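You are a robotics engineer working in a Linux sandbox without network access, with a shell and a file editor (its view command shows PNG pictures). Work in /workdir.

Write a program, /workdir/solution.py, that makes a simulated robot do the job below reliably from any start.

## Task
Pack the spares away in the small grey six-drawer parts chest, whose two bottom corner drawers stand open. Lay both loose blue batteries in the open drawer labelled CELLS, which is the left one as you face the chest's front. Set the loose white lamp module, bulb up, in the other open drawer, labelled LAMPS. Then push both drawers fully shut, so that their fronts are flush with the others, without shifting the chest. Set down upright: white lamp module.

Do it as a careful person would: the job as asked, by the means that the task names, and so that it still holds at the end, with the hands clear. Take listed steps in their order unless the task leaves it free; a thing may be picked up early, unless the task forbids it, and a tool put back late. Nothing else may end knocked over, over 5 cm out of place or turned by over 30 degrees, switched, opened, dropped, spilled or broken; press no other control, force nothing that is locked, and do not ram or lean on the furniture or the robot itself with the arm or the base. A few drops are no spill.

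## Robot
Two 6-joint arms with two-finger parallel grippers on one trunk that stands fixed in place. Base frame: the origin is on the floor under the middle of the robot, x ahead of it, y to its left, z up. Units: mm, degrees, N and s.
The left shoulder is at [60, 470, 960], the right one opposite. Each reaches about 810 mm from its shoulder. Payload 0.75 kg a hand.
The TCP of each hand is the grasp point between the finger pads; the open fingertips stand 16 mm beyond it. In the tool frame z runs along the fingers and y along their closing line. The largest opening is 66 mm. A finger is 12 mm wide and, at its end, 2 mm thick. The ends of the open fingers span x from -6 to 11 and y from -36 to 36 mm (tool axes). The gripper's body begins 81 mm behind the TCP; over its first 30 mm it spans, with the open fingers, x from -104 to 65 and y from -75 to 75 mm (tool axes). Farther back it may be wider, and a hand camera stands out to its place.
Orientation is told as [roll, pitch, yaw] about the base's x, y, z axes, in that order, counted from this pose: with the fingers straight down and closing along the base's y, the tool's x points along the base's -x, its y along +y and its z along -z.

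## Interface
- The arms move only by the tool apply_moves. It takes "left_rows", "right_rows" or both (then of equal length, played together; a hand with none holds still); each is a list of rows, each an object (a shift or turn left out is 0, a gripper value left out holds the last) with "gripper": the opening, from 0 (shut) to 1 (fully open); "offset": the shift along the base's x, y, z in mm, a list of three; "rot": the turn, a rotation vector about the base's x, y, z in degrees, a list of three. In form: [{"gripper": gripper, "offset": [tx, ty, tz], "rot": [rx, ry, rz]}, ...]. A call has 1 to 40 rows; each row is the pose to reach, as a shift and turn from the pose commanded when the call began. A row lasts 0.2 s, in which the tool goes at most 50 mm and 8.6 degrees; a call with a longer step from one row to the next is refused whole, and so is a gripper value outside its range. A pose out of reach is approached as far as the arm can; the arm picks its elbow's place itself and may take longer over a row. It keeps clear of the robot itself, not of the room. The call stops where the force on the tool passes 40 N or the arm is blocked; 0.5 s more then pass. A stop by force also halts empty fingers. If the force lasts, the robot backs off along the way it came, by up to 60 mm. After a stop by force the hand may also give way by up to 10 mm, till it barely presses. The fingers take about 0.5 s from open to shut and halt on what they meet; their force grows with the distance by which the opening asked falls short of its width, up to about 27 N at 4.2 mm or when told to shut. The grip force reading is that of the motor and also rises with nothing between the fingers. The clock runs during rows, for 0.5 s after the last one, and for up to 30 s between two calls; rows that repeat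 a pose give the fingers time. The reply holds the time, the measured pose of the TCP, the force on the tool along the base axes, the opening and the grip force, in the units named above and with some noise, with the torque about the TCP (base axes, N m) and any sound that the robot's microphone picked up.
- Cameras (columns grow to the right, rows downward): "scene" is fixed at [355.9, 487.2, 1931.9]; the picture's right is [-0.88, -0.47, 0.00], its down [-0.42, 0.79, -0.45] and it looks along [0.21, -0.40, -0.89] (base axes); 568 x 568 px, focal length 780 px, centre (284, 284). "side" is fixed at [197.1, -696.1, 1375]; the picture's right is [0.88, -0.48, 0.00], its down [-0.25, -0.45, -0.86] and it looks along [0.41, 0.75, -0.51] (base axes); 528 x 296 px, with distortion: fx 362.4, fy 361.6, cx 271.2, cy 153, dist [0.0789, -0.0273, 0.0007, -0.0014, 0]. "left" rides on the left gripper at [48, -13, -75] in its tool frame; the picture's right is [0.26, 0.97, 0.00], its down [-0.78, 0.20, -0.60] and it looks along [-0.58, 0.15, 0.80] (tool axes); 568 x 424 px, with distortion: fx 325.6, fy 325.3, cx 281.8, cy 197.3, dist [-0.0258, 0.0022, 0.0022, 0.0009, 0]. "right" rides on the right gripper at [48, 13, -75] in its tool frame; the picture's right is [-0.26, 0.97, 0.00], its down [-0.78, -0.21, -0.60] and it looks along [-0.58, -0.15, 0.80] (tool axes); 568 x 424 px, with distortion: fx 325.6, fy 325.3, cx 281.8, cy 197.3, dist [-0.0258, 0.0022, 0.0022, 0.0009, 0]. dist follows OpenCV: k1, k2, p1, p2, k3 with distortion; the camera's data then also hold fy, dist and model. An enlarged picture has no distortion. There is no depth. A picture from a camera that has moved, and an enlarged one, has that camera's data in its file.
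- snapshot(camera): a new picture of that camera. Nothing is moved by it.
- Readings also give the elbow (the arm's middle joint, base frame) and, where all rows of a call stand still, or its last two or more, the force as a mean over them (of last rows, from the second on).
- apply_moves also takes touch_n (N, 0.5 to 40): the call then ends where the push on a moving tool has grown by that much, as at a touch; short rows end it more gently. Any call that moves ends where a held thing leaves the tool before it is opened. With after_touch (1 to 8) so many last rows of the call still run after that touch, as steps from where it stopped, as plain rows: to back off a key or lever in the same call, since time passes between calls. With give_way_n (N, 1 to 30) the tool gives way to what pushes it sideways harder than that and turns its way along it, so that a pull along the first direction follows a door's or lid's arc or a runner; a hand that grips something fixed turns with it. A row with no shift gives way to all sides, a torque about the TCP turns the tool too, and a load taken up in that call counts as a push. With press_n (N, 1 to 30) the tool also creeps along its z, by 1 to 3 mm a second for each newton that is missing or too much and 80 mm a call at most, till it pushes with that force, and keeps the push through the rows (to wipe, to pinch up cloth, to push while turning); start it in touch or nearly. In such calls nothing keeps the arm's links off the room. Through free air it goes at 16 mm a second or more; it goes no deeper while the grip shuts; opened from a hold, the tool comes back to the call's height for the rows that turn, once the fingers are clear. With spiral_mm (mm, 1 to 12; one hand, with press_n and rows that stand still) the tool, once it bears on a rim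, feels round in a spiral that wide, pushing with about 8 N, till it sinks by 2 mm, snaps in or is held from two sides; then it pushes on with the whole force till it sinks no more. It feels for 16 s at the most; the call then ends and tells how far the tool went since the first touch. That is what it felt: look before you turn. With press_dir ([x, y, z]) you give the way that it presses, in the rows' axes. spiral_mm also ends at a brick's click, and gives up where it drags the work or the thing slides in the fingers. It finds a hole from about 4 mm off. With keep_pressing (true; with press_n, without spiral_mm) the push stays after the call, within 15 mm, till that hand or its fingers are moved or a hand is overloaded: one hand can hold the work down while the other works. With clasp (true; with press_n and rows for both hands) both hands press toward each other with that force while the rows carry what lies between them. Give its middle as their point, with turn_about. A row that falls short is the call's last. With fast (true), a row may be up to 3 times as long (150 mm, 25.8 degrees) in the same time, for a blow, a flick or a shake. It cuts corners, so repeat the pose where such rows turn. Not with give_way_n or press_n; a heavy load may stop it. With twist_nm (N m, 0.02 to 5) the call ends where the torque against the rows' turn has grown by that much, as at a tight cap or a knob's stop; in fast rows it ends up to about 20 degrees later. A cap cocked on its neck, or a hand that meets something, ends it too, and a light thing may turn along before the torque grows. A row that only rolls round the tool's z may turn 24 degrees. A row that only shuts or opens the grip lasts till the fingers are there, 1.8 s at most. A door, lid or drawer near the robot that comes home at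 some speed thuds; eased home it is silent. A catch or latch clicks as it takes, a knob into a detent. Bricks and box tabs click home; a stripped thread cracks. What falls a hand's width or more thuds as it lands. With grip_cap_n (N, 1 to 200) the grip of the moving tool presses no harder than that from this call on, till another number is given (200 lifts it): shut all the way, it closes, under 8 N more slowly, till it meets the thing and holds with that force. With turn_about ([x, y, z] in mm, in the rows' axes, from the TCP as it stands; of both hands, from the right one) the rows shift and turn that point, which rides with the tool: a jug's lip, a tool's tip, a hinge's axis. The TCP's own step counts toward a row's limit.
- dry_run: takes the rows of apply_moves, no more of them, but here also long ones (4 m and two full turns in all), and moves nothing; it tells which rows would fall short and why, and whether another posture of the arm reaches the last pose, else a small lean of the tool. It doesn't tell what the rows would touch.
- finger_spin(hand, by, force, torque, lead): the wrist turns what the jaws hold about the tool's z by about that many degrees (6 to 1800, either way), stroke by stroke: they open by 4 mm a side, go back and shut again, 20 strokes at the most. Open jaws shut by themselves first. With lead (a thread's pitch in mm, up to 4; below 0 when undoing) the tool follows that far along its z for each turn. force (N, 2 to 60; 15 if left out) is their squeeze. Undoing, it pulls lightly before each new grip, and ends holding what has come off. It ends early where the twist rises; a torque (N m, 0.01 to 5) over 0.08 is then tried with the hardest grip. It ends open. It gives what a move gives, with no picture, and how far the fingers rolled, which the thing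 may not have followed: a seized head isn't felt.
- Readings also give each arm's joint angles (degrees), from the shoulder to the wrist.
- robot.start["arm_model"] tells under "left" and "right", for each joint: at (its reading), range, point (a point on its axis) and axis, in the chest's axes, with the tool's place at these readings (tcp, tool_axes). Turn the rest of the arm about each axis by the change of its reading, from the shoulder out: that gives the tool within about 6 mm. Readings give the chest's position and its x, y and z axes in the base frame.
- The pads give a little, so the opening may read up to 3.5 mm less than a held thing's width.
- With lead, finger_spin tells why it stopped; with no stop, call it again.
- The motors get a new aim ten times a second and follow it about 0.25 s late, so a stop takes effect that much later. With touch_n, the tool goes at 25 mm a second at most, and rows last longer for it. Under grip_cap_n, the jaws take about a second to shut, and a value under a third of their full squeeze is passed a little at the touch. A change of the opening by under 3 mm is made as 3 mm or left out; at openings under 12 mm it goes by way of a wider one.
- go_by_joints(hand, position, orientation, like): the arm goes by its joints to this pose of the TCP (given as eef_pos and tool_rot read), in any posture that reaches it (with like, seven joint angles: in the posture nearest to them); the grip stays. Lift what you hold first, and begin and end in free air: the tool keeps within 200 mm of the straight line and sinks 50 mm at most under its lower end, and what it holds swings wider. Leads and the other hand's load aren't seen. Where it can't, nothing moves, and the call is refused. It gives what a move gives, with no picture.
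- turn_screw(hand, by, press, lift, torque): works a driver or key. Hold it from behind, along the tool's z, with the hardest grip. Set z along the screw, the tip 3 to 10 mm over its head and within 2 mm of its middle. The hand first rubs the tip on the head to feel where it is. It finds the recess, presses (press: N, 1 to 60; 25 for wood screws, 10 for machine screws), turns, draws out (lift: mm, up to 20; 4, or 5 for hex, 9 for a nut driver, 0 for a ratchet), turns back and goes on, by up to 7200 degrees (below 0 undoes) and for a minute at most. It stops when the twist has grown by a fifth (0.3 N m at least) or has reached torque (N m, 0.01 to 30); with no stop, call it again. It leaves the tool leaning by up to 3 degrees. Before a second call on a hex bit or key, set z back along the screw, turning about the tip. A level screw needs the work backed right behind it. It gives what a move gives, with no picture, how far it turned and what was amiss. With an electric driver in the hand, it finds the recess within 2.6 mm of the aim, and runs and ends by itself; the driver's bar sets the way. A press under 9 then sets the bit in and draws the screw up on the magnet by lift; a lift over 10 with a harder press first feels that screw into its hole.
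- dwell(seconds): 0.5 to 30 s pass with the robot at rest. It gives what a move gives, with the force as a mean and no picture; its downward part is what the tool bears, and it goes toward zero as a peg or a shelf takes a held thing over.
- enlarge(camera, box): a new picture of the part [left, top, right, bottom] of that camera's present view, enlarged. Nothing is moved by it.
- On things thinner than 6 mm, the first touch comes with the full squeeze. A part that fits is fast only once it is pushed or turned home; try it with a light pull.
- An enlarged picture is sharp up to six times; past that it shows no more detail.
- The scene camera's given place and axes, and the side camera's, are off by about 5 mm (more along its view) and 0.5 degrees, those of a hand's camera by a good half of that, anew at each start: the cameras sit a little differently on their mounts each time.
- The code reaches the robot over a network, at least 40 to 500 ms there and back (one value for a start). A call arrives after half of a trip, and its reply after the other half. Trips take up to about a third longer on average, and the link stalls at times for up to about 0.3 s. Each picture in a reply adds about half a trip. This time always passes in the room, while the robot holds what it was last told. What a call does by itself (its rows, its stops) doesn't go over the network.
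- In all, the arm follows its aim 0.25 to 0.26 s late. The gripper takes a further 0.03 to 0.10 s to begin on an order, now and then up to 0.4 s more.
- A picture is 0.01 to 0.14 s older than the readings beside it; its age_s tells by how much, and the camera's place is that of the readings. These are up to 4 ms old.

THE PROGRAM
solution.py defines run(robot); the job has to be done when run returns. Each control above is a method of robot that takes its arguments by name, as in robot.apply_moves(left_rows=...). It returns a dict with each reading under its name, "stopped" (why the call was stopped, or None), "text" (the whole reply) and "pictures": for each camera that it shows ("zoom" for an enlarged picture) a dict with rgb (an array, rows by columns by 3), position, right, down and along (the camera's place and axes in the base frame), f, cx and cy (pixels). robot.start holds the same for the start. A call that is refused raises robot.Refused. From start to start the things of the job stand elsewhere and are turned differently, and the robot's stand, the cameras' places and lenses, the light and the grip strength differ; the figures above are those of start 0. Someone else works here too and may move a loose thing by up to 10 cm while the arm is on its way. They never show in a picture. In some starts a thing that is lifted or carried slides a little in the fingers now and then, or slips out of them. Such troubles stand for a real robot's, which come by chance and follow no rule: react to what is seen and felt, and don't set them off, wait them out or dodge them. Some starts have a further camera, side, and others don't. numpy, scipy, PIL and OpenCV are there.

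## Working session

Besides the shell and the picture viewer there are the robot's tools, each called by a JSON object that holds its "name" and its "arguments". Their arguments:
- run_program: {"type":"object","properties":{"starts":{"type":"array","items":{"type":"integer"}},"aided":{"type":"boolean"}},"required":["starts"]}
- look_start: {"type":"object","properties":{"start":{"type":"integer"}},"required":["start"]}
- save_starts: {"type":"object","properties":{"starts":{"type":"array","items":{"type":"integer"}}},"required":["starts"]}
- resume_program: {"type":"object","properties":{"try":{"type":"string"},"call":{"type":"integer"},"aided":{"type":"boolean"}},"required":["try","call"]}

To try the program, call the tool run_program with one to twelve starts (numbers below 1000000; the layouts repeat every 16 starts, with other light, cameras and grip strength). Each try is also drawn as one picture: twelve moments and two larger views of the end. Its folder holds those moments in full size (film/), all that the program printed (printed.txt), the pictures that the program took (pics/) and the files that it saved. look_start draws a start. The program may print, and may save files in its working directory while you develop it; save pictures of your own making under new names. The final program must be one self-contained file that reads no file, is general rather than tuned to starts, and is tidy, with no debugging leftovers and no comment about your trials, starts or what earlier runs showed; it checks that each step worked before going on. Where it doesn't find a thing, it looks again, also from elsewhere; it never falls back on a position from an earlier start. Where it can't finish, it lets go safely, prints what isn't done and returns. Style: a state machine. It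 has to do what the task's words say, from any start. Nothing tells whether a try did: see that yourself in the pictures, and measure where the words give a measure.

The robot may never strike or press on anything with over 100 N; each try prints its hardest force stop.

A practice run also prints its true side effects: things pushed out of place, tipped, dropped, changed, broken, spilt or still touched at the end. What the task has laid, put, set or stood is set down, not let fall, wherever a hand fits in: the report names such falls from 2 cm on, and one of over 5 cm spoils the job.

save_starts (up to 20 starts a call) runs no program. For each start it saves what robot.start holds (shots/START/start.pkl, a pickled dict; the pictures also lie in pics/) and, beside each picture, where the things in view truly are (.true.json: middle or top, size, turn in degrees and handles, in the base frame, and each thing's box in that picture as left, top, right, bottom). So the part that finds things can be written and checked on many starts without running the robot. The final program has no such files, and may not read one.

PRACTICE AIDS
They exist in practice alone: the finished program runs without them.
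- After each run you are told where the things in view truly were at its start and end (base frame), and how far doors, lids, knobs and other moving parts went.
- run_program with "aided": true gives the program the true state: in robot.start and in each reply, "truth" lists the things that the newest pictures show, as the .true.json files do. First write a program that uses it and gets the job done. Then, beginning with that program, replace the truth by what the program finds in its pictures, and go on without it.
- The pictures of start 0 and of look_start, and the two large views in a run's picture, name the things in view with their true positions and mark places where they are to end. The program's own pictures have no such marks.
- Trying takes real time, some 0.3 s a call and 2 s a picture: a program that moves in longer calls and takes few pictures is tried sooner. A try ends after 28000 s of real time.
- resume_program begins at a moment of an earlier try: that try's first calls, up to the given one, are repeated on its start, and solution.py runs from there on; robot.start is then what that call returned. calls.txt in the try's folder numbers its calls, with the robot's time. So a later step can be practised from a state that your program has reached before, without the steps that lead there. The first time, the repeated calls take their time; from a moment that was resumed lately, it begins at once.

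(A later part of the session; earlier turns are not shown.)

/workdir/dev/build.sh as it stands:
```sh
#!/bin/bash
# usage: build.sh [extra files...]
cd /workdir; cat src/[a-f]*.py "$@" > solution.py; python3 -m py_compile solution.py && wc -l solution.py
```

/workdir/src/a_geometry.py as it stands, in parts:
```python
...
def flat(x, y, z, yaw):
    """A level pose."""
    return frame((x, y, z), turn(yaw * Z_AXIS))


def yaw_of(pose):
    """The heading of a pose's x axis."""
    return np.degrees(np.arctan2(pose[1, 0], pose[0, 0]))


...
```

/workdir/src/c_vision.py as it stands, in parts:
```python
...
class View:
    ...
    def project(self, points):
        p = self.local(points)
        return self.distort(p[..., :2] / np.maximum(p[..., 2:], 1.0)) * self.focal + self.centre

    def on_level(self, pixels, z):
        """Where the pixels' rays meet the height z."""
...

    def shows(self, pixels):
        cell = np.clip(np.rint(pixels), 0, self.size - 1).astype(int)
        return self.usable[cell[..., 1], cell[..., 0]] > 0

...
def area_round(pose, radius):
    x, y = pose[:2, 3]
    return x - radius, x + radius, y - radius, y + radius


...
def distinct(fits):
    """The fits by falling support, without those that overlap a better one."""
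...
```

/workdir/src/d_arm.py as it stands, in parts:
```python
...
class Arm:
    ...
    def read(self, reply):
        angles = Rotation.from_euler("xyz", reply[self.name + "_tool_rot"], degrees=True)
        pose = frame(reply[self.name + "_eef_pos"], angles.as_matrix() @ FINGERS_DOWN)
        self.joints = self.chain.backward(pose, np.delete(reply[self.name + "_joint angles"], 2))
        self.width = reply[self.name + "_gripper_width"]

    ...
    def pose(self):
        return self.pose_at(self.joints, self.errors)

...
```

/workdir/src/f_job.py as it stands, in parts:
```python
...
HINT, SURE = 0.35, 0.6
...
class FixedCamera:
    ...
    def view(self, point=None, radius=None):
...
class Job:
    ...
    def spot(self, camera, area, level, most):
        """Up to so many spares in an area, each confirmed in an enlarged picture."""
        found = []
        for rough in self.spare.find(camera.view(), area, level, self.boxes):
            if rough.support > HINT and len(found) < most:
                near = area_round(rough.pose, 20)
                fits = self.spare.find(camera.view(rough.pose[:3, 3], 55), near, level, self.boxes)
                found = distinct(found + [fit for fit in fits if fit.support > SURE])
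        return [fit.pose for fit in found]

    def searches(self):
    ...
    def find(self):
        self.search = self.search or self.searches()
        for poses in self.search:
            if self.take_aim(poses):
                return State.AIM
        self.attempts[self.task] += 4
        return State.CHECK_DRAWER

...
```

View /workdir/runs/009_start1/film.png

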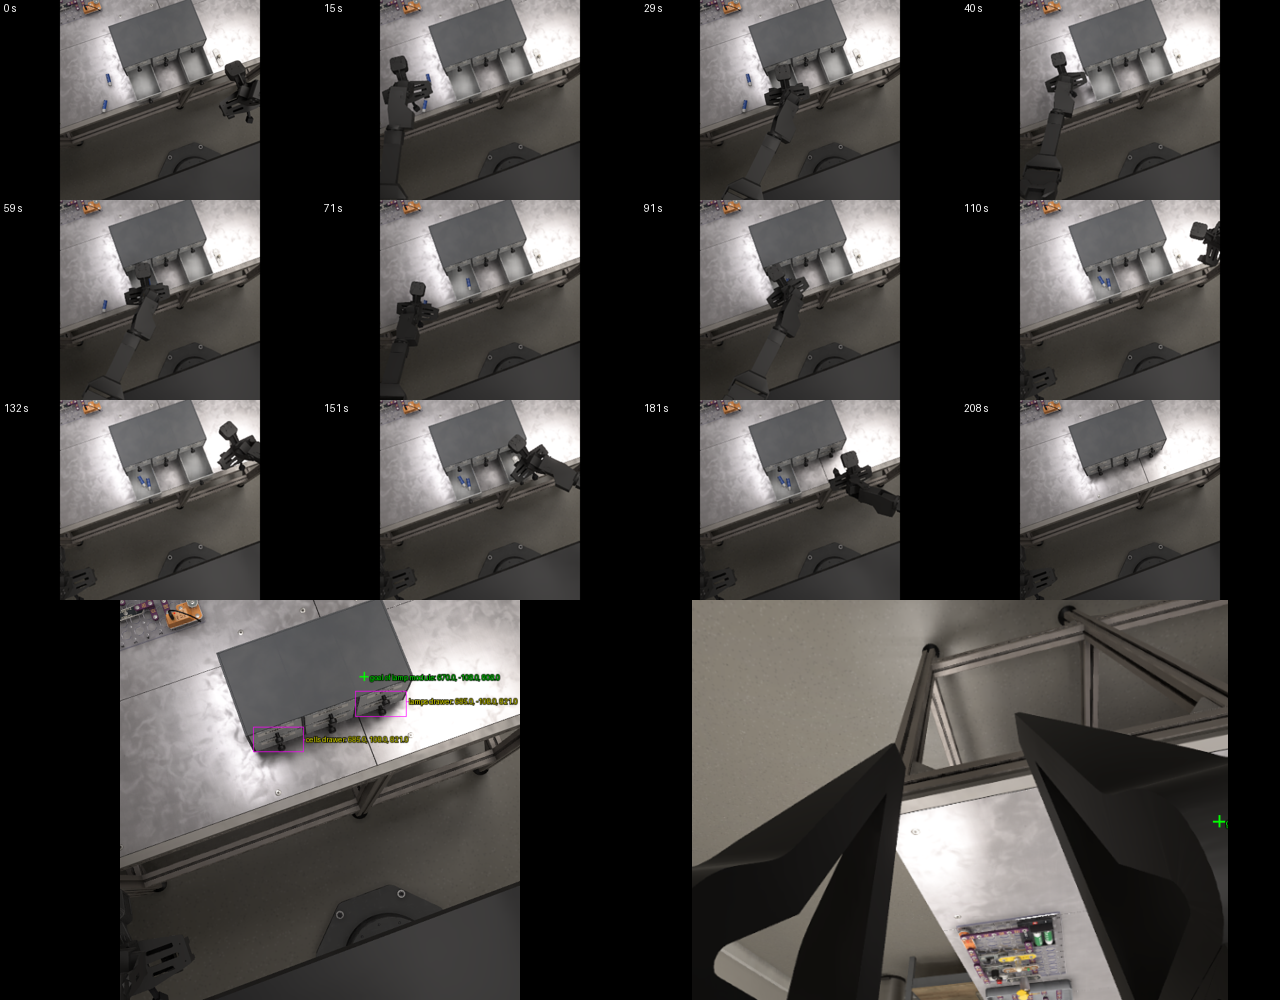

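```bash
cd /workdir; python3 - <<'E'
import re
p='src/f_job.py'; s=open(p).read()
s=s.replace("""                near = area_round(rough.pose, 20)
                fits = self.spare.find(camera.view(rough.pose[:3, 3], 55), near, level, self.boxes)
                found = distinct(found + [fit for fit in fits if fit.support > SURE])
        return [fit.pose for fit in found]
""","""                view = camera.view(rough.pose[:3, 3], 55)
                fits = self.spare.find(view, area_round(rough.pose, 20), level, self.boxes)
                found = distinct(found + [fit._replace(pose=view.levelled(fit.pose, level + self.spare.height))
                                          for fit in fits if fit.support > SURE])
        return [fit.pose for fit in found]
""")
open(p,'w').write(s)
p='src/c_vision.py'; s=open(p).read()
s=s.replace("""    def shows(self, pixels):""","""    def levelled(self, pose, z):
        \"\"\"The level pose at the height z that looks most like this one.\"\"\"
        return flat(*self.on_level(self.project(pose[:3, 3]), z), yaw_of(pose))

    def shows(self, pixels):""")
open(p,'w').write(s)
E
dev/build.sh dev/rec.py
```

```text
1643 solution.py
```

{"name": "run_program", "arguments": {"starts": [0,2,4,9,10,13], "aided": true}}

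```text
start 0: the program ran to its end; ended at 273 s after 174 calls; force stops 0; side effects: none; picture: runs/010_start0/film.png
truly, at the start (base frame, mm): battery middle [694.0, 248.0, 807.0], turned 6.0 degrees; inside of the cells drawer top [600.0, 108.0, 808.0], turned -90.0 degrees; battery middle [741.0, 300.0, 807.0], turned 65.0 degrees; lamp module middle [595.0, -324.0, 816.0], turned -154.0 degrees; inside of the lamps drawer top [600.0, -108.0, 808.0], turned -90.0 degrees; cells drawer middle [615.0, 108.0, 821.0], slid to 120.0 (shut 0.0, open 125.0); lamps drawer middle [615.0, -108.0, 821.0], slid to 120.0 (shut 0.0, open 125.0)
truly, at the end (base frame, mm): battery middle [731.0, 89.0, 815.0], turned -4.0 degrees; lamp module middle [724.0, -99.0, 824.0], turned -166.0 degrees; inside of the lamps drawer top [720.0, -108.0, 808.0], turned -90.0 degrees; cells drawer middle [734.0, 108.0, 821.0], slid to 0.4 (shut 0.0, open 125.0); lamps drawer middle [735.0, -108.0, 821.0], slid to 0.2 (shut 0.0, open 125.0)
truly, parts that move: cells drawer slides from 0 (shut) to 125 (open) mm: 120 at the start, 0.4 to 124 on the way, 0.4 at the end; lamps drawer slides from 0 (shut) to 125 (open) mm: 120 at the start, 0.2 to 120.2 on the way, 0.2 at the end; links drawer slides from 0 (shut) to 125 (open) mm: 0 at the start, 0 to 0 on the way, 0 at the end; fuses drawer slides from 0 (shut) to 125 (open) mm: 0 at the start, 0 to 0 on the way, 0 at the end; resistors drawer slides from 0 (shut) to 125 (open) mm: 0 at the start, 0 to 0 on the way, 0 at the end; leds drawer slides from 0 (shut) to 125 (open) mm: 0 at the start, 0 to 0 on the way, 0 at the end
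SET_DOWN was interrupted: the spare does not get down to its place
The spares are packed and both drawers shut.

start 2: the program ran to its end; ended at 199 s after 125 calls; force stops 0; side effects: none; picture: runs/010_start2/film.png
truly, at the start (base frame, mm): battery middle [565.0, 195.0, 807.0], turned -97.0 degrees; inside of the cells drawer top [550.0, 108.0, 808.0], turned -90.0 degrees; battery middle [573.0, 379.0, 807.0], turned 163.0 degrees; lamp module middle [560.0, -363.0, 816.0], turned -46.0 degrees; inside of the lamps drawer top [550.0, -108.0, 808.0], turned -90.0 degrees; cells drawer middle [565.0, 108.0, 821.0], slid to 120.0 (shut 0.0, open 125.0); lamps drawer middle [565.0, -108.0, 821.0], slid to 120.0 (shut 0.0, open 125.0); leds drawer middle [685.0, -108.0, 883.0], slid to 0.0 (shut 0.0, open 125.0); fuses drawer middle [685.0, 0.0, 883.0], slid to 0.0 (shut 0.0, open 125.0); parts chest middle [690.0, 0.0, 864.0], turned -90.0 degrees; links drawer middle [685.0, 108.0, 883.0], slid to 0.0 (shut 0.0, open 125.0); resistors drawer middle [685.0, 0.0, 821.0], slid to 0.0 (shut 0.0, open 125.0)
truly, at the end (base frame, mm): battery middle [672.0, 90.0, 815.0], turned -10.0 degrees; inside of the cells drawer top [669.0, 108.0, 808.0], turned -90.0 degrees; battery middle [573.0, 379.0, 807.0], turned 163.0 degrees; lamp module middle [677.0, -99.0, 824.0], turned -2.0 degrees; inside of the lamps drawer top [670.0, -108.0, 808.0], turned -90.0 degrees; cells drawer middle [684.0, 108.0, 821.0], slid to 0.7 (shut 0.0, open 125.0); lamps drawer middle [685.0, -108.0, 821.0], slid to 0.0 (shut 0.0, open 125.0)
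truly, parts that move: cells drawer slides from 0 (shut) to 125 (open) mm: 120 at the start, 0.7 to 121.6 on the way, 0.7 at the end; lamps drawer slides from 0 (shut) to 125 (open) mm: 120 at the start, -0 to 120 on the way, 0 at the end; leds drawer slides from 0 (shut) to 125 (open) mm: 0 at the start, 0 to 0 on the way, 0 at the end; fuses drawer slides from 0 (shut) to 125 (open) mm: 0 at the start, 0 to 0 on the way, 0 at the end; links drawer slides from 0 (shut) to 125 (open) mm: 0 at the start, 0 to 0 on the way, 0 at the end; resistors drawer slides from 0 (shut) to 125 (open) mm: 0 at the start, 0 to 0 on the way, 0 at the end; main switch slides from 0 (shut) to 6 (open) mm: 0 at the start, 0 to 0 on the way, 0 at the end
Not done: 1 battery not seen in the CELLS drawer

start 4: the program ran to its end; ended at 210 s after 124 calls; force stops 0; side effects: none; picture: runs/010_start4/film.png
truly, at the start (base frame, mm): battery middle [653.0, 265.0, 807.0], turned -141.0 degrees; inside of the cells drawer top [550.0, 108.0, 808.0], turned -90.0 degrees; battery middle [581.0, 371.0, 807.0], turned 129.0 degrees; lamp module middle [652.0, -282.0, 816.0], turned 177.0 degrees; inside of the lamps drawer top [550.0, -108.0, 808.0], turned -90.0 degrees; cells drawer middle [565.0, 108.0, 821.0], slid to 120.0 (shut 0.0, open 125.0); lamps drawer middle [565.0, -108.0, 821.0], slid to 120.0 (shut 0.0, open 125.0); links drawer middle [685.0, 108.0, 883.0], slid to 0.0 (shut 0.0, open 125.0); fuses drawer middle [685.0, 0.0, 883.0], slid to 0.0 (shut 0.0, open 125.0)
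truly, at the end (base frame, mm): battery middle [677.0, 87.0, 815.0], turned 168.0 degrees; battery middle [678.0, 117.0, 815.0], turned -168.0 degrees; lamp module middle [679.0, -101.0, 824.0], turned -170.0 degrees; inside of the lamps drawer top [670.0, -108.0, 808.0], turned -90.0 degrees; cells drawer middle [685.0, 108.0, 821.0], slid to -0.0 (shut 0.0, open 125.0); lamps drawer middle [685.0, -108.0, 821.0], slid to 0.0 (shut 0.0, open 125.0)
truly, parts that move: cells drawer slides from 0 (shut) to 125 (open) mm: 120 at the start, -0 to 120 on the way, -0 at the end; lamps drawer slides from 0 (shut) to 125 (open) mm: 120 at the start, -0 to 121.6 on the way, 0 at the end; links drawer slides from 0 (shut) to 125 (open) mm: 0 at the start, 0 to 0 on the way, 0 at the end; fuses drawer slides from 0 (shut) to 125 (open) mm: 0 at the start, 0 to 0 on the way, 0 at the end; resistors drawer slides from 0 (shut) to 125 (open) mm: 0 at the start, 0 to 0 on the way, 0 at the end; leds drawer slides from 0 (shut) to 125 (open) mm: 0 at the start, 0 to 0 on the way, 0 at the end
The spares are packed and both drawers shut.

start 9: the program ran to its end; ended at 264 s after 121 calls; force stops 0; side effects: none; picture: runs/010_start9/film.png
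truly, at the start (base frame, mm): battery middle [618.0, 274.0, 807.0], turned -37.0 degrees; inside of the cells drawer top [600.0, 58.0, 808.0], turned -90.0 degrees; battery middle [552.0, 204.0, 807.0], turned 54.0 degrees; lamp module middle [574.0, -321.0, 816.0], turned -173.0 degrees; inside of the lamps drawer top [600.0, -158.0, 808.0], turned -90.0 degrees; cells drawer middle [615.0, 58.0, 821.0], slid to 120.0 (shut 0.0, open 125.0); lamps drawer middle [615.0, -158.0, 821.0], slid to 120.0 (shut 0.0, open 125.0); leds drawer middle [735.0, -158.0, 883.0], slid to 0.0 (shut 0.0, open 125.0); fuses drawer middle [735.0, -50.0, 883.0], slid to 0.0 (shut 0.0, open 125.0); parts chest middle [740.0, -50.0, 864.0], turned -90.0 degrees; resistors drawer middle [735.0, -50.0, 821.0], slid to 0.0 (shut 0.0, open 125.0); links drawer middle [735.0, 58.0, 883.0], slid to 0.0 (shut 0.0, open 125.0)
truly, at the end (base frame, mm): battery middle [721.0, 53.0, 815.0], turned 1.0 degrees; battery middle [728.0, 27.0, 815.0], turned 0.0 degrees; lamp module middle [723.0, -149.0, 824.0], turned -155.0 degrees; inside of the lamps drawer top [720.0, -158.0, 808.0], turned -90.0 degrees; cells drawer middle [735.0, 58.0, 821.0], slid to 0.1 (shut 0.0, open 125.0); lamps drawer middle [735.0, -158.0, 821.0], slid to 0.0 (shut 0.0, open 125.0)
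truly, parts that move: cells drawer slides from 0 (shut) to 125 (open) mm: 120 at the start, 0.1 to 123.1 on the way, 0.1 at the end; lamps drawer slides from 0 (shut) to 125 (open) mm: 120 at the start, -0 to 120 on the way, 0 at the end; leds drawer slides from 0 (shut) to 125 (open) mm: 0 at the start, 0 to 0 on the way, 0 at the end; fuses drawer slides from 0 (shut) to 125 (open) mm: 0 at the start, 0 to 0 on the way, 0 at the end; resistors drawer slides from 0 (shut) to 125 (open) mm: 0 at the start, 0 to 0 on the way, 0 at the end; links drawer slides from 0 (shut) to 125 (open) mm: 0 at the start, 0 to 0 on the way, 0 at the end
The spares are packed and both drawers shut.

start 10: the program ran to its end; ended at 287 s after 153 calls; force stops 0; side effects: none; picture: runs/010_start10/film.png
truly, at the start (base frame, mm): battery middle [644.0, 313.0, 807.0], turned -155.0 degrees; inside of the cells drawer top [600.0, 108.0, 808.0], turned -90.0 degrees; battery middle [705.0, 368.0, 807.0], turned 104.0 degrees; lamp module middle [629.0, -328.0, 816.0], turned 113.0 degrees; inside of the lamps drawer top [600.0, -108.0, 808.0], turned -90.0 degrees; cells drawer middle [615.0, 108.0, 821.0], slid to 120.0 (shut 0.0, open 125.0); lamps drawer middle [615.0, -108.0, 821.0], slid to 120.0 (shut 0.0, open 125.0); leds drawer middle [735.0, -108.0, 883.0], slid to 0.0 (shut 0.0, open 125.0); fuses drawer middle [735.0, 0.0, 883.0], slid to 0.0 (shut 0.0, open 125.0); parts chest middle [740.0, 0.0, 864.0], turned -90.0 degrees; resistors drawer middle [735.0, 0.0, 821.0], slid to 0.0 (shut 0.0, open 125.0); links drawer middle [735.0, 108.0, 883.0], slid to 0.0 (shut 0.0, open 125.0)
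truly, at the end (base frame, mm): battery middle [726.0, 88.0, 815.0], turned 169.0 degrees; battery middle [705.0, 368.0, 807.0], turned 104.0 degrees; lamp module middle [730.0, -96.0, 824.0], turned 168.0 degrees; inside of the lamps drawer top [720.0, -108.0, 808.0], turned -90.0 degrees; cells drawer middle [735.0, 108.0, 821.0], slid to -0.0 (shut 0.0, open 125.0); lamps drawer middle [734.0, -108.0, 821.0], slid to 0.3 (shut 0.0, open 125.0)
truly, parts that move: cells drawer slides from 0 (shut) to 125 (open) mm: 120 at the start, -0 to 120.6 on the way, -0 at the end; lamps drawer slides from 0 (shut) to 125 (open) mm: 120 at the start, 0.3 to 120 on the way, 0.3 at the end; leds drawer slides from 0 (shut) to 125 (open) mm: 0 at the start, 0 to 0 on the way, 0 at the end; fuses drawer slides from 0 (shut) to 125 (open) mm: 0 at the start, 0 to 0 on the way, 0 at the end; resistors drawer slides from 0 (shut) to 125 (open) mm: 0 at the start, 0 to 0 on the way, 0 at the end; links drawer slides from 0 (shut) to 125 (open) mm: 0 at the start, 0 to 0 on the way, 0 at the end
Not done: 1 battery not seen in the CELLS drawer

start 13: the program ran to its end; ended at 243 s after 144 calls; force stops 0; side effects: none; picture: runs/010_start13/film.png
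truly, at the start (base frame, mm): battery middle [541.0, 398.0, 807.0], turned -46.0 degrees; inside of the cells drawer top [550.0, 158.0, 808.0], turned -90.0 degrees; battery middle [571.0, 301.0, 807.0], turned 48.0 degrees; lamp module middle [526.0, -145.0, 816.0], turned -54.0 degrees; inside of the lamps drawer top [550.0, -58.0, 808.0], turned -90.0 degrees; cells drawer middle [565.0, 158.0, 821.0], slid to 120.0 (shut 0.0, open 125.0); lamps drawer middle [565.0, -58.0, 821.0], slid to 120.0 (shut 0.0, open 125.0); links drawer middle [685.0, 158.0, 883.0], slid to 0.0 (shut 0.0, open 125.0); leds drawer middle [685.0, -58.0, 883.0], slid to 0.0 (shut 0.0, open 125.0); fuses drawer middle [685.0, 50.0, 883.0], slid to 0.0 (shut 0.0, open 125.0); parts chest middle [690.0, 50.0, 864.0], turned -90.0 degrees; resistors drawer middle [685.0, 50.0, 821.0], slid to 0.0 (shut 0.0, open 125.0)
truly, at the end (base frame, mm): battery middle [687.0, 162.0, 815.0], turned 4.0 degrees; lamp module middle [673.0, -48.0, 824.0], turned -136.0 degrees; inside of the lamps drawer top [670.0, -58.0, 808.0], turned -90.0 degrees; cells drawer middle [685.0, 158.0, 821.0], slid to 0.0 (shut 0.0, open 125.0); lamps drawer middle [685.0, -58.0, 821.0], slid to 0.0 (shut 0.0, open 125.0)
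truly, parts that move: cells drawer slides from 0 (shut) to 125 (open) mm: 120 at the start, 0 to 123.4 on the way, 0 at the end; lamps drawer slides from 0 (shut) to 125 (open) mm: 120 at the start, -0 to 120 on the way, 0 at the end; links drawer slides from 0 (shut) to 125 (open) mm: 0 at the start, 0 to 0 on the way, 0 at the end; leds drawer slides from 0 (shut) to 125 (open) mm: 0 at the start, 0 to 0 on the way, 0 at the end; fuses drawer slides from 0 (shut) to 125 (open) mm: 0 at the start, 0 to 0 on the way, 0 at the end; resistors drawer slides from 0 (shut) to 125 (open) mm: 0 at the start, 0 to 0 on the way, 0 at the end
The spares are packed and both drawers shut.
```

```bash
cd /workdir; grep -v '^      fits' runs/010_start0/trace.txt | cut -c1-170 | head -130
```

```text
[0 0s] PARK start
[4 8s] FIND_CHEST start
[5 8s] CHOOSE 
[5 8s] CALIBRATE battery
   cam s1.00 (0.0 1.9 -0.6)
[15 29s] CHOOSE 
[15 29s] FIND battery
   spot scene ['(38 248 7) est-true (-0.6 0.4 0.0) yaw -1 tilt 0', '(86 301 7) est-true (0.3 0.8 0.0) yaw 0 tilt 0']
[18 29s] AIM battery
   grasp  c1.1 tip(39 248 5) ang(-1 39 -1) d549 o30 target (38 248 7) 5
   sight True (47.4 248.5 2.1) 6  est-true (8.4 0.5 -4.9) yaw -0 tilt 0
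[20 33s] AIM battery
   grasp  c1.6 tip(48 248 0) ang(-2 40 -1) d552 o30 target (47 249 2) 6
   sight True (45.2 248.3 3.7) 6  est-true (6.2 0.3 -3.3) yaw -0 tilt 0
[22 35s] GRIP battery
   sight True (47.2 248.6 4.1) 5  est-true (8.2 0.6 -2.9) yaw -1 tilt 0
   miss (1.3 -1.4 2.4)
   width 13.2
[32 50s] CARRY battery
   held slid 12.5 (5.9 -0.1 5.1) (-0.74 0.01 0.67) w 13.2  est-true (-0.7 0.2 1.6) yaw -0 tilt 5
   dest True c2.6 tip(-47 90 14) ang(-10 32 -11) d553 o22
[34 54s] SET_DOWN battery
   cal s0.83 n202 (-0.1 0.2 0.7 -0.1 0.1 0.1)
   held slid 9.7 (0.5 0.4 11.6) (-0.69 0.07 0.72) w 13.2  est-true (7.3 -0.7 -1.8) yaw 3 tilt 11
[36 54s] CARRY battery
   held slid 10.1 (6.1 -0.2 4.7) (-0.74 0.01 0.67) w 13.2  est-true (-1.1 0.7 1.1) yaw -0 tilt 11
   dest True c2.7 tip(-46 89 14) ang(-13 32 -10) d555 o22
[38 57s] SET_DOWN battery
   cal s0.85 n187 (-0.1 -0.1 0.2 0.0 -0.0 0.1)
   held slid 9.9 (0.6 0.3 11.4) (-0.69 0.08 0.72) w 13.2  est-true (6.7 -1.2 -1.9) yaw 3 tilt 11
[40 57s] CARRY battery
   held slid 10.0 (6.2 -0.2 4.5) (-0.74 0.01 0.67) w 13.2  est-true (-1.4 0.6 1.0) yaw 0 tilt 11
   dest True c2.7 tip(-48 93 14) ang(-8 33 -9) d553 o22
[42 60s] SET_DOWN battery
   cal s0.85 n200 (-0.1 0.1 0.0 0.0 -0.1 0.0)
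   held slid 8.9 (1.3 0.1 10.4) (-0.69 0.08 0.72) w 13.2  est-true (5.8 -0.6 -0.8) yaw 4 tilt 10
[44 60s] CARRY battery
   held slid 6.7 (2.6 0.6 7.0) (0.60 -0.07 -0.80) w 13.2  est-true (3.0 0.5 1.3) yaw -178 tilt 10
   dest True c4.4 tip(-42 95 16) ang(-6 42 -6) d541 o22
[46 63s] SET_DOWN battery
   cal s0.93 n172 (0.3 0.0 0.3 -0.1 0.1 -0.0)
   held slid 7.9 (7.2 -0.6 1.0) (0.61 -0.08 -0.79) w 13.2  est-true (-4.3 0.3 3.3) yaw -177 tilt 1
[48 63s] CARRY battery
   held slid 6.1 (10.6 -1.6 -4.0) (0.61 -0.09 -0.79) w 13.2  est-true (-10.1 0.1 4.9) yaw -177 tilt 1
   dest True c5.3 tip(-42 97 13) ang(-6 41 -4) d543 o22
[50 66s] SET_DOWN battery
   cal s0.91 n156 (0.2 0.3 0.3 -0.0 0.1 -0.1)
   held slid 2.4 (11.8 -1.7 -5.9) (0.60 -0.08 -0.80) w 13.2  est-true (-12.4 0.2 6.0) yaw -177 tilt 1
   miss (0.4 -1.0 -0.3)
   width 21.9
[57 76s] CHECK_DRAWER battery
   spot left ['(-53 97 15) est-true (-0.0 -0.1 0.1) yaw 0 tilt 0']
[60 78s] CHOOSE 
[60 78s] FIND battery
   spot scene ['(86 301 7) est-true (0.4 0.8 0.0) yaw 0 tilt 0']
[62 78s] AIM battery
   grasp END c1.6 tip(88 300 6) ang(-25 43 -0) d564 o66 target (86 301 7) 65
   sight True (88.7 298.7 5.7) 64  est-true (2.7 -1.3 -1.3) yaw -1 tilt 0
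[64 83s] GRIP battery
   sight True (87.7 299.5 7.0) 64  est-true (1.7 -0.5 0.0) yaw -1 tilt 0
   miss (0.6 -0.7 -0.5)
   width 49.2
[70 95s] CARRY battery
   held slid 3.4 (1.6 -1.0 10.1) (0.00 1.00 0.00) w 49.2  est-true (-1.7 0.1 1.5) yaw -1 tilt 1
   spot scene ['(-52 94 7) est-true (0.8 -2.8 -8.0) yaw -0 tilt 0']
   dest False c0.5 tip(-77 402 2) ang(68 5 0) d526 o58
[74 102s] SET_DOWN battery
   held slid 2.1 (0.9 -0.5 11.7) (0.00 1.00 -0.00) w 49.2  est-true (0.2 1.2 0.2) yaw -0 tilt 39
   miss (2.1 -0.3 1.0)
   width 58.2
[82 115s] AIM battery
   grasp  c0.2 tip(-73 400 4) ang(-23 25 -0) d446 o28 target (-75 401 7) 158
   sight True (-68.6 400.6 2.0) 158  est-true (5.4 -1.4 -5.0) yaw -0 tilt 55
[84 121s] AIM battery
   grasp  c0.2 tip(-67 400 -1) ang(-23 25 -0) d451 o27 target (-69 401 2) 158
   sight True (-69.6 400.6 2.8) 158  est-true (4.4 -1.4 -4.2) yaw -0 tilt 55
[86 122s] GRIP battery
   sight True (-70.5 401.3 5.3) 158  est-true (3.5 -0.7 -1.7) yaw -0 tilt 55
   miss (0.0 -0.2 1.4)
   width 12.9
[92 132s] CARRY battery
   held slid 4.4 (3.0 0.1 10.4) (0.90 -0.01 -0.43) w 12.9  est-true (0.6 0.1 0.4) yaw 0 tilt 51
   dest True c5.8 tip(-48 94 14) ang(-4 30 -13) d555 o22
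[94 137s] SET_DOWN battery
   cal s0.82 n208 (-0.2 0.2 0.7 -0.1 0.2 0.1)
   held slid 2.6 (1.7 0.4 12.3) (0.91 -0.01 -0.41) w 12.9  est-true (3.6 0.2 -1.0) yaw 1 tilt 65
   miss (4.9 0.8 10.2)
   EXC Blocked('the spare does not get down to its place')
[100 145s] RECOVER battery
[103 150s] CARRY battery
   held slid 3.9 (1.7 0.3 11.0) (0.87 -0.01 -0.50) w 12.9  est-true (2.4 0.2 -0.3) yaw 0 tilt 61
   dest True c5.8 tip(-49 94 14) ang(-4 30 -13) d553 o22
[105 153s] SET_DOWN battery
   cal s0.75 n199 (-0.1 0.1 -0.5 0.0 -0.2 -0.0)
   held slid 3.1 (3.2 -0.1 8.6) (0.86 -0.01 -0.51) w 12.9  est-true (0.1 -0.3 0.9) yaw 0 tilt 61
   miss (5.1 -0.0 8.6)
   width 22.5
[114 166s] CHECK_DRAWER battery
   spot left ['(-41 88 15) est-true (0.4 0.0 0.0) yaw -0 tilt 22']
   spot left ['(-83 104 15) est-true (-0.1 0.2 0.1) yaw -1 tilt 70', '(-48 88 15) est-true (-1.2 -0.5 0.1) yaw -1 tilt 22']
[121 173s] CHOOSE 
[122 177s] CALIBRATE lamp module
   cam s1.00 (2.1 0.2 0.2)
[132 194s] CHOOSE 
[132 194s] FIND lamp module
   spot scene ['(-60 -324 0) est-true (0.2 -0.2 0.3) yaw -179 tilt 0']
[134 194s] AIM lamp module
   grasp  c0.0 tip(-57 -322 15) ang(32 27 0) d458 o32 target (-60 -324 0) 27
   sight True (-60.1 -324.9 1.1) 26  est-true (-0.1 -0.8 1.4) yaw -180 tilt 0
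[136 199s] GRIP lamp module
   sight True (-59.7 -324.5 0.6) 26  est-true (0.3 -0.4 0.9) yaw -180 tilt 0
   miss (0.0 0.1 -0.5)
   width 15.0
[142 211s] CARRY lamp module
   held slid 1.5 (9.8 -0.1 26.0) (-0.88 -0.12 0.46) w 15.0  est-true (0.1 -0.2 1.6) yaw 180 tilt 1
   dest True c1.3 tip(-46 -95 23) ang(19 29 1) d560 o24
[144 216s] SET_DOWN lamp module
   cal s0.83 n104 (-0.2 -1.0 0.4 0.2 -0.0 0.2)
   held slid 1.0 (10.2 -0.4 25.7) (-0.87 -0.13 0.48) w 15.0  est-true (0.4 0.1 0.0) yaw 179 tilt 2
   miss (0.3 -0.1 0.5)
   width 24.0
[151 226s] CHECK_DRAWER lamp module
   spot right ['(-51 -99 8) est-true (0.1 0.1 0.3) yaw 179 tilt 0']
[154 228s] CHOOSE 
[154 228s] PUSH LAMPS
   cal s0.88 n281 (-0.6 0.0 0.8 -0.0 0.3 0.2)
   cal s0.97 n150 (0.4 0.3 0.6 -0.1 -0.0 -0.0)
   drawer -0.2 [0.2]
[163 246s] CHOOSE 
[164 250s] PUSH CELLS
```

```bash
cd /workdir; for k in 2 10; do echo == $k; cut -c1-170 runs/010_start$k/trace.txt | awk '/CALIBRATE lamp/{exit} {print}' | tail -n +6; done
```

```text
== 2
[15 29s] CHOOSE 
[15 29s] FIND battery
      fits [0.83, 0.74]
      fits [0.9]
      fits [0.92]
   spot scene ['(-32 379 7) est-true (-0.1 -0.4 0.0) yaw 0 tilt 0', '(-40 196 7) est-true (-0.2 0.6 0.0) yaw 0 tilt 0']
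[18 29s] AIM battery
   grasp  c0.5 tip(-40 194 4) ang(-94 21 0) d540 o28 target (-40 196 7) -97
      fits [0.92]
   sight True (-40.8 192.2 3.3) -97  est-true (-0.8 -2.8 -3.7) yaw 0 tilt 0
[20 36s] GRIP battery
      fits [0.86]
   sight True (-41.0 192.6 5.0) -97  est-true (-1.0 -2.4 -2.0) yaw 0 tilt 0
   miss (1.0 -0.5 0.4)
   width 13.0
[26 47s] CARRY battery
      fits [0.75]
   held slid 4.1 (2.1 0.2 10.1) (-0.93 0.02 0.37) w 13.0  est-true (-1.4 -0.1 0.8) yaw 0 tilt 1
   dest True c0.6 tip(-49 92 13) ang(-11 24 -10) d527 o22
[28 52s] SET_DOWN battery
   cal s0.92 n103 (0.1 -0.0 0.4 0.1 0.1 0.2)
      fits [0.78]
   held slid 0.3 (2.2 0.0 10.1) (-0.93 0.01 0.37) w 13.0  est-true (0.1 0.4 0.1) yaw 0 tilt 10
   miss (0.8 0.8 -1.2)
   width 22.0
[35 63s] CHECK_DRAWER battery
      fits [0.77]
      fits [0.72]
   spot left ['(-54 90 15) est-true (0.3 -0.1 0.1) yaw 0 tilt 23']
[38 65s] CHOOSE 
[38 65s] FIND battery
      fits [0.81, 0.74]
      fits [0.77]
   spot scene ['(-55 89 7) est-true (-0.9 -1.3 -8.0) yaw 1 tilt 23']
[40 65s] AIM battery
   grasp  c9.2 tip(-57 89 6) ang(-9 19 -11) d533 o27 target (-55 89 7) -9
      fits [0.71]
   sight True (-46.2 87.7 5.3) -10  est-true (7.8 -2.3 -9.7) yaw 0 tilt 23
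[42 68s] AIM battery
   grasp  c11.9 tip(-49 88 5) ang(-12 26 -10) d520 o28 target (-46 88 5) -10
      fits [0.67]
   sight True (-51.0 89.7 12.1) -10  est-true (3.0 -0.3 -2.9) yaw 0 tilt 23
[44 70s] AIM battery
   grasp  c7.1 tip(-54 90 11) ang(-10 27 -8) d519 o27 target (-51 90 12) -10
      fits [0.73]
   sight True (-44.9 88.2 5.8) -10  est-true (9.1 -1.8 -9.2) yaw 0 tilt 23
[46 72s] AIM battery
   grasp  c11.0 tip(-47 89 6) ang(-13 27 -10) d519 o28 target (-45 88 6) -10
      fits [0.65]
   sight True (-51.3 89.6 12.2) -10  est-true (2.7 -0.4 -2.8) yaw 0 tilt 23
[48 74s] AIM battery
   grasp  c7.3 tip(-54 90 12) ang(-10 27 -8) d517 o27 target (-51 90 12) -10
      fits [0.72]
   sight True (-45.6 88.3 6.0) -10  est-true (8.4 -1.7 -9.0) yaw 0 tilt 23
[50 76s] AIM battery
   grasp  c10.8 tip(-48 89 6) ang(-13 27 -10) d519 o28 target (-46 88 6) -10
      fits [0.64]
   sight True (-50.9 89.9 12.3) -10  est-true (3.1 -0.1 -2.7) yaw 0 tilt 23
[52 78s] AIM battery
   grasp  c7.0 tip(-53 90 12) ang(-10 27 -8) d518 o27 target (-51 90 12) -10
      fits [0.7]
   sight True (-45.0 87.7 5.6) -10  est-true (9.0 -2.3 -9.4) yaw 0 tilt 23
[54 80s] AIM battery
   grasp  c11.5 tip(-48 88 5) ang(-13 27 -10) d519 o28 target (-45 88 6) -10
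      fits [0.69]
   sight True (-64.3 92.0 12.2) 170  est-true (-10.3 2.0 -2.8) yaw -180 tilt 23
[56 81s] AIM battery
   grasp  c5.7 tip(-65 92 11) ang(-10 19 -7) d533 o27 target (-64 92 12) 170
      fits [0.72]
   sight True (-46.2 88.3 5.3) -10  est-true (7.8 -1.7 -9.7) yaw 0 tilt 23
[58 84s] AIM battery
   grasp  c11.1 tip(-48 89 5) ang(-12 26 -11) d519 o28 target (-46 88 5) -10
      fits [0.67]
   sight True (-51.3 89.5 12.8) -10  est-true (2.7 -0.5 -2.2) yaw 0 tilt 23
[60 86s] AIM battery
   grasp  c7.3 tip(-54 90 12) ang(-11 27 -8) d517 o28 target (-51 90 13) -10
      fits [0.72]
   sight True (-45.3 87.9 5.8) -10  est-true (8.7 -2.1 -9.2) yaw 0 tilt 23
[62 88s] AIM battery
   grasp  c11.3 tip(-48 88 5) ang(-13 27 -10) d520 o28 target (-45 88 6) -10
      fits [0.68]
   sight True (-51.3 89.5 12.0) -10  est-true (2.7 -0.5 -3.0) yaw 0 tilt 23
[64 90s] AIM battery
   grasp  c7.4 tip(-54 90 11) ang(-10 27 -8) d517 o27 target (-51 89 12) -10
      fits [0.7]
   sight True (-43.9 87.4 5.0) -10  est-true (10.1 -2.6 -10.0) yaw 0 tilt 23
[66 92s] AIM battery
   grasp  c12.2 tip(-46 88 5) ang(-13 27 -11) d519 o28 target (-44 87 5) -10
      fits [0.73]
   sight True (-51.2 89.6 12.5) -10  est-true (2.8 -0.4 -2.5) yaw 0 tilt 23
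[68 94s] AIM battery
   grasp  c7.2 tip(-54 90 12) ang(-11 27 -8) d517 o27 target (-51 90 12) -10
      fits [0.7]
   sight True (-44.0 87.5 4.6) -10  est-true (10.0 -2.5 -10.4) yaw 0 tilt 23
[70 96s] AIM battery
   grasp  c12.2 tip(-46 88 5) ang(-12 27 -11) d520 o27 target (-44 87 5) -10
      fits [0.66]
   sight True (-57.4 89.2 3.3) 170  est-true (-3.4 -0.8 -11.7) yaw -180 tilt 23
[72 99s] AIM battery
[72 99s] CHOOSE 
== 10
[15 34s] CHOOSE 
[15 34s] FIND battery
      fits [0.86, 0.73]
      fits [0.9]
      fits [0.86]
   spot scene ['(-11 314 7) est-true (0.1 0.5 0.0) yaw 1 tilt 0', '(51 368 7) est-true (0.7 -0.4 0.0) yaw -2 tilt 0']
[18 34s] AIM battery
   grasp  c0.2 tip(-10 314 4) ang(25 29 -0) d533 o27 target (-11 314 7) -154
      fits [0.84]
   sight True (-8.2 314.4 6.6) -155  est-true (2.8 1.4 -0.4) yaw -0 tilt 0
[20 40s] GRIP battery
      fits [0.79, 0.77]
   sight True (-8.9 314.4 7.3) -155  est-true (2.1 1.4 0.3) yaw 0 tilt 0
   miss (-0.7 0.3 -0.3)
   width 13.0
[28 55s] CARRY battery
      fits [0.75]
   held slid 1.7 (-0.9 -0.0 11.3) (0.87 -0.00 -0.50) w 13.0  est-true (1.0 0.6 1.0) yaw 0 tilt 3
   dest True c1.4 tip(-47 89 14) ang(-11 32 -12) d553 o22
[30 60s] SET_DOWN battery
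   cal s0.80 n151 (-0.3 0.3 0.5 -0.0 -0.0 0.1)
      fits [0.82]
   held slid 0.2 (-0.8 -0.1 11.2) (0.87 -0.01 -0.49) w 13.0  est-true (0.0 0.0 1.2) yaw 0 tilt 10
   miss (0.0 1.4 -0.7)
   width 22.0
[37 74s] CHECK_DRAWER battery
      fits [0.87]
      fits [0.82]
   spot left ['(-49 88 15) est-true (1.1 -0.8 0.1) yaw 0 tilt 23']
[40 76s] CHOOSE 
[40 76s] FIND battery
      fits [0.86, 0.71]
      fits [0.87]
   spot scene ['(-49 90 7) est-true (1.2 1.1 -8.0) yaw 1 tilt 23']
[42 76s] AIM battery
   grasp  c8.9 tip(-50 90 7) ang(-13 27 -9) d565 o28 target (-49 90 7) 170
      fits [0.79]
   sight True (-38.1 84.5 4.6) 169  est-true (11.9 -4.5 -10.4) yaw 0 tilt 23
[44 81s] AIM battery
   grasp  c15.7 tip(-42 85 5) ang(-14 30 -13) d563 o28 target (-38 85 5) 169
      fits [0.81]
   sight True (-41.3 85.6 7.4) 169  est-true (8.7 -3.4 -7.6) yaw 0 tilt 23
[46 84s] GRIP battery
      fits [0.72]
   sight True (-43.1 86.6 10.8) 169  est-true (6.9 -2.4 -4.2) yaw 0 tilt 23
   miss (2.6 0.4 3.4)
[55 100s] AIM battery
   grasp  c10.5 tip(-46 87 11) ang(-12 31 -11) d556 o28 target (-43 87 11) 169
      fits [0.79]
   sight True (-35.1 83.9 3.7) 170  est-true (13.9 -5.1 -11.3) yaw 1 tilt 23
[57 102s] AIM battery
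   grasp  c17.1 tip(-41 85 4) ang(-12 30 -14) d563 o27 target (-35 84 4) 170
      fits [0.8]
   sight True (-38.7 85.1 5.9) 169  est-true (10.3 -3.9 -9.1) yaw 0 tilt 23
[59 105s] GRIP battery
      fits [0.76]
   sight True (-43.3 86.8 11.7) 169  est-true (5.7 -2.2 -3.3) yaw 0 tilt 23
[62 111s] AIM battery
   grasp  c9.8 tip(-46 87 12) ang(-13 32 -10) d555 o28 target (-43 87 12) 169
      fits [0.81]
   sight True (-36.1 84.2 4.5) 169  est-true (12.9 -4.8 -10.5) yaw 0 tilt 23
[64 113s] AIM battery
   grasp  c16.0 tip(-41 85 5) ang(-14 30 -13) d562 o28 target (-36 84 5) 169
      fits [0.79]
   sight True (-38.0 84.5 5.3) 170  est-true (11.0 -4.5 -9.7) yaw 1 tilt 23
[66 117s] GRIP battery
      fits [0.72]
   sight True (-40.3 85.9 9.6) 169  est-true (8.7 -3.1 -5.4) yaw 0 tilt 23
   miss (3.2 1.3 4.5)
[75 133s] AIM battery
   grasp  c11.9 tip(-44 87 10) ang(-12 31 -11) d558 o27 target (-40 86 10) 169
      fits [0.81]
   sight True (-32.7 84.9 4.6) 169  est-true (13.3 -4.1 -10.4) yaw 0 tilt 23
[77 135s] AIM battery
   grasp  c15.5 tip(-40 86 5) ang(-13 30 -12) d563 o28 target (-33 85 5) 169
      fits [0.78]
   sight True (-34.1 84.9 5.9) 169  est-true (11.9 -4.1 -9.1) yaw 0 tilt 23
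[79 139s] GRIP battery
      fits [0.77]
   sight True (-40.6 87.6 12.5) 169  est-true (5.4 -1.4 -2.5) yaw 0 tilt 23
[82 144s] AIM battery
   grasp  c8.5 tip(-43 88 13) ang(-14 33 -10) d554 o28 target (-41 88 12) 169
      fits [0.81]
   sight True (-33.0 84.7 5.1) 169  est-true (13.0 -4.3 -9.9) yaw 0 tilt 23
[84 146s] AIM battery
   grasp  c15.3 tip(-40 86 6) ang(-13 30 -12) d562 o28 target (-33 85 5) 169
      fits [0.8]
   sight True (-33.6 84.0 4.7) 170  est-true (12.4 -5.0 -10.3) yaw 1 tilt 23
[86 150s] GRIP battery
      fits [0.72]
   sight True (-37.9 86.4 10.7) 169  est-true (8.1 -2.6 -4.3) yaw 0 tilt 23
[89 156s] AIM battery
   grasp  c10.7 tip(-41 87 11) ang(-13 33 -11) d556 o28 target (-38 86 11) 169
      fits [0.78]
   sight True (-32.3 84.1 4.5) 169  est-true (13.7 -4.9 -10.5) yaw 0 tilt 23
[91 158s] AIM battery
[91 158s] CHOOSE 
```

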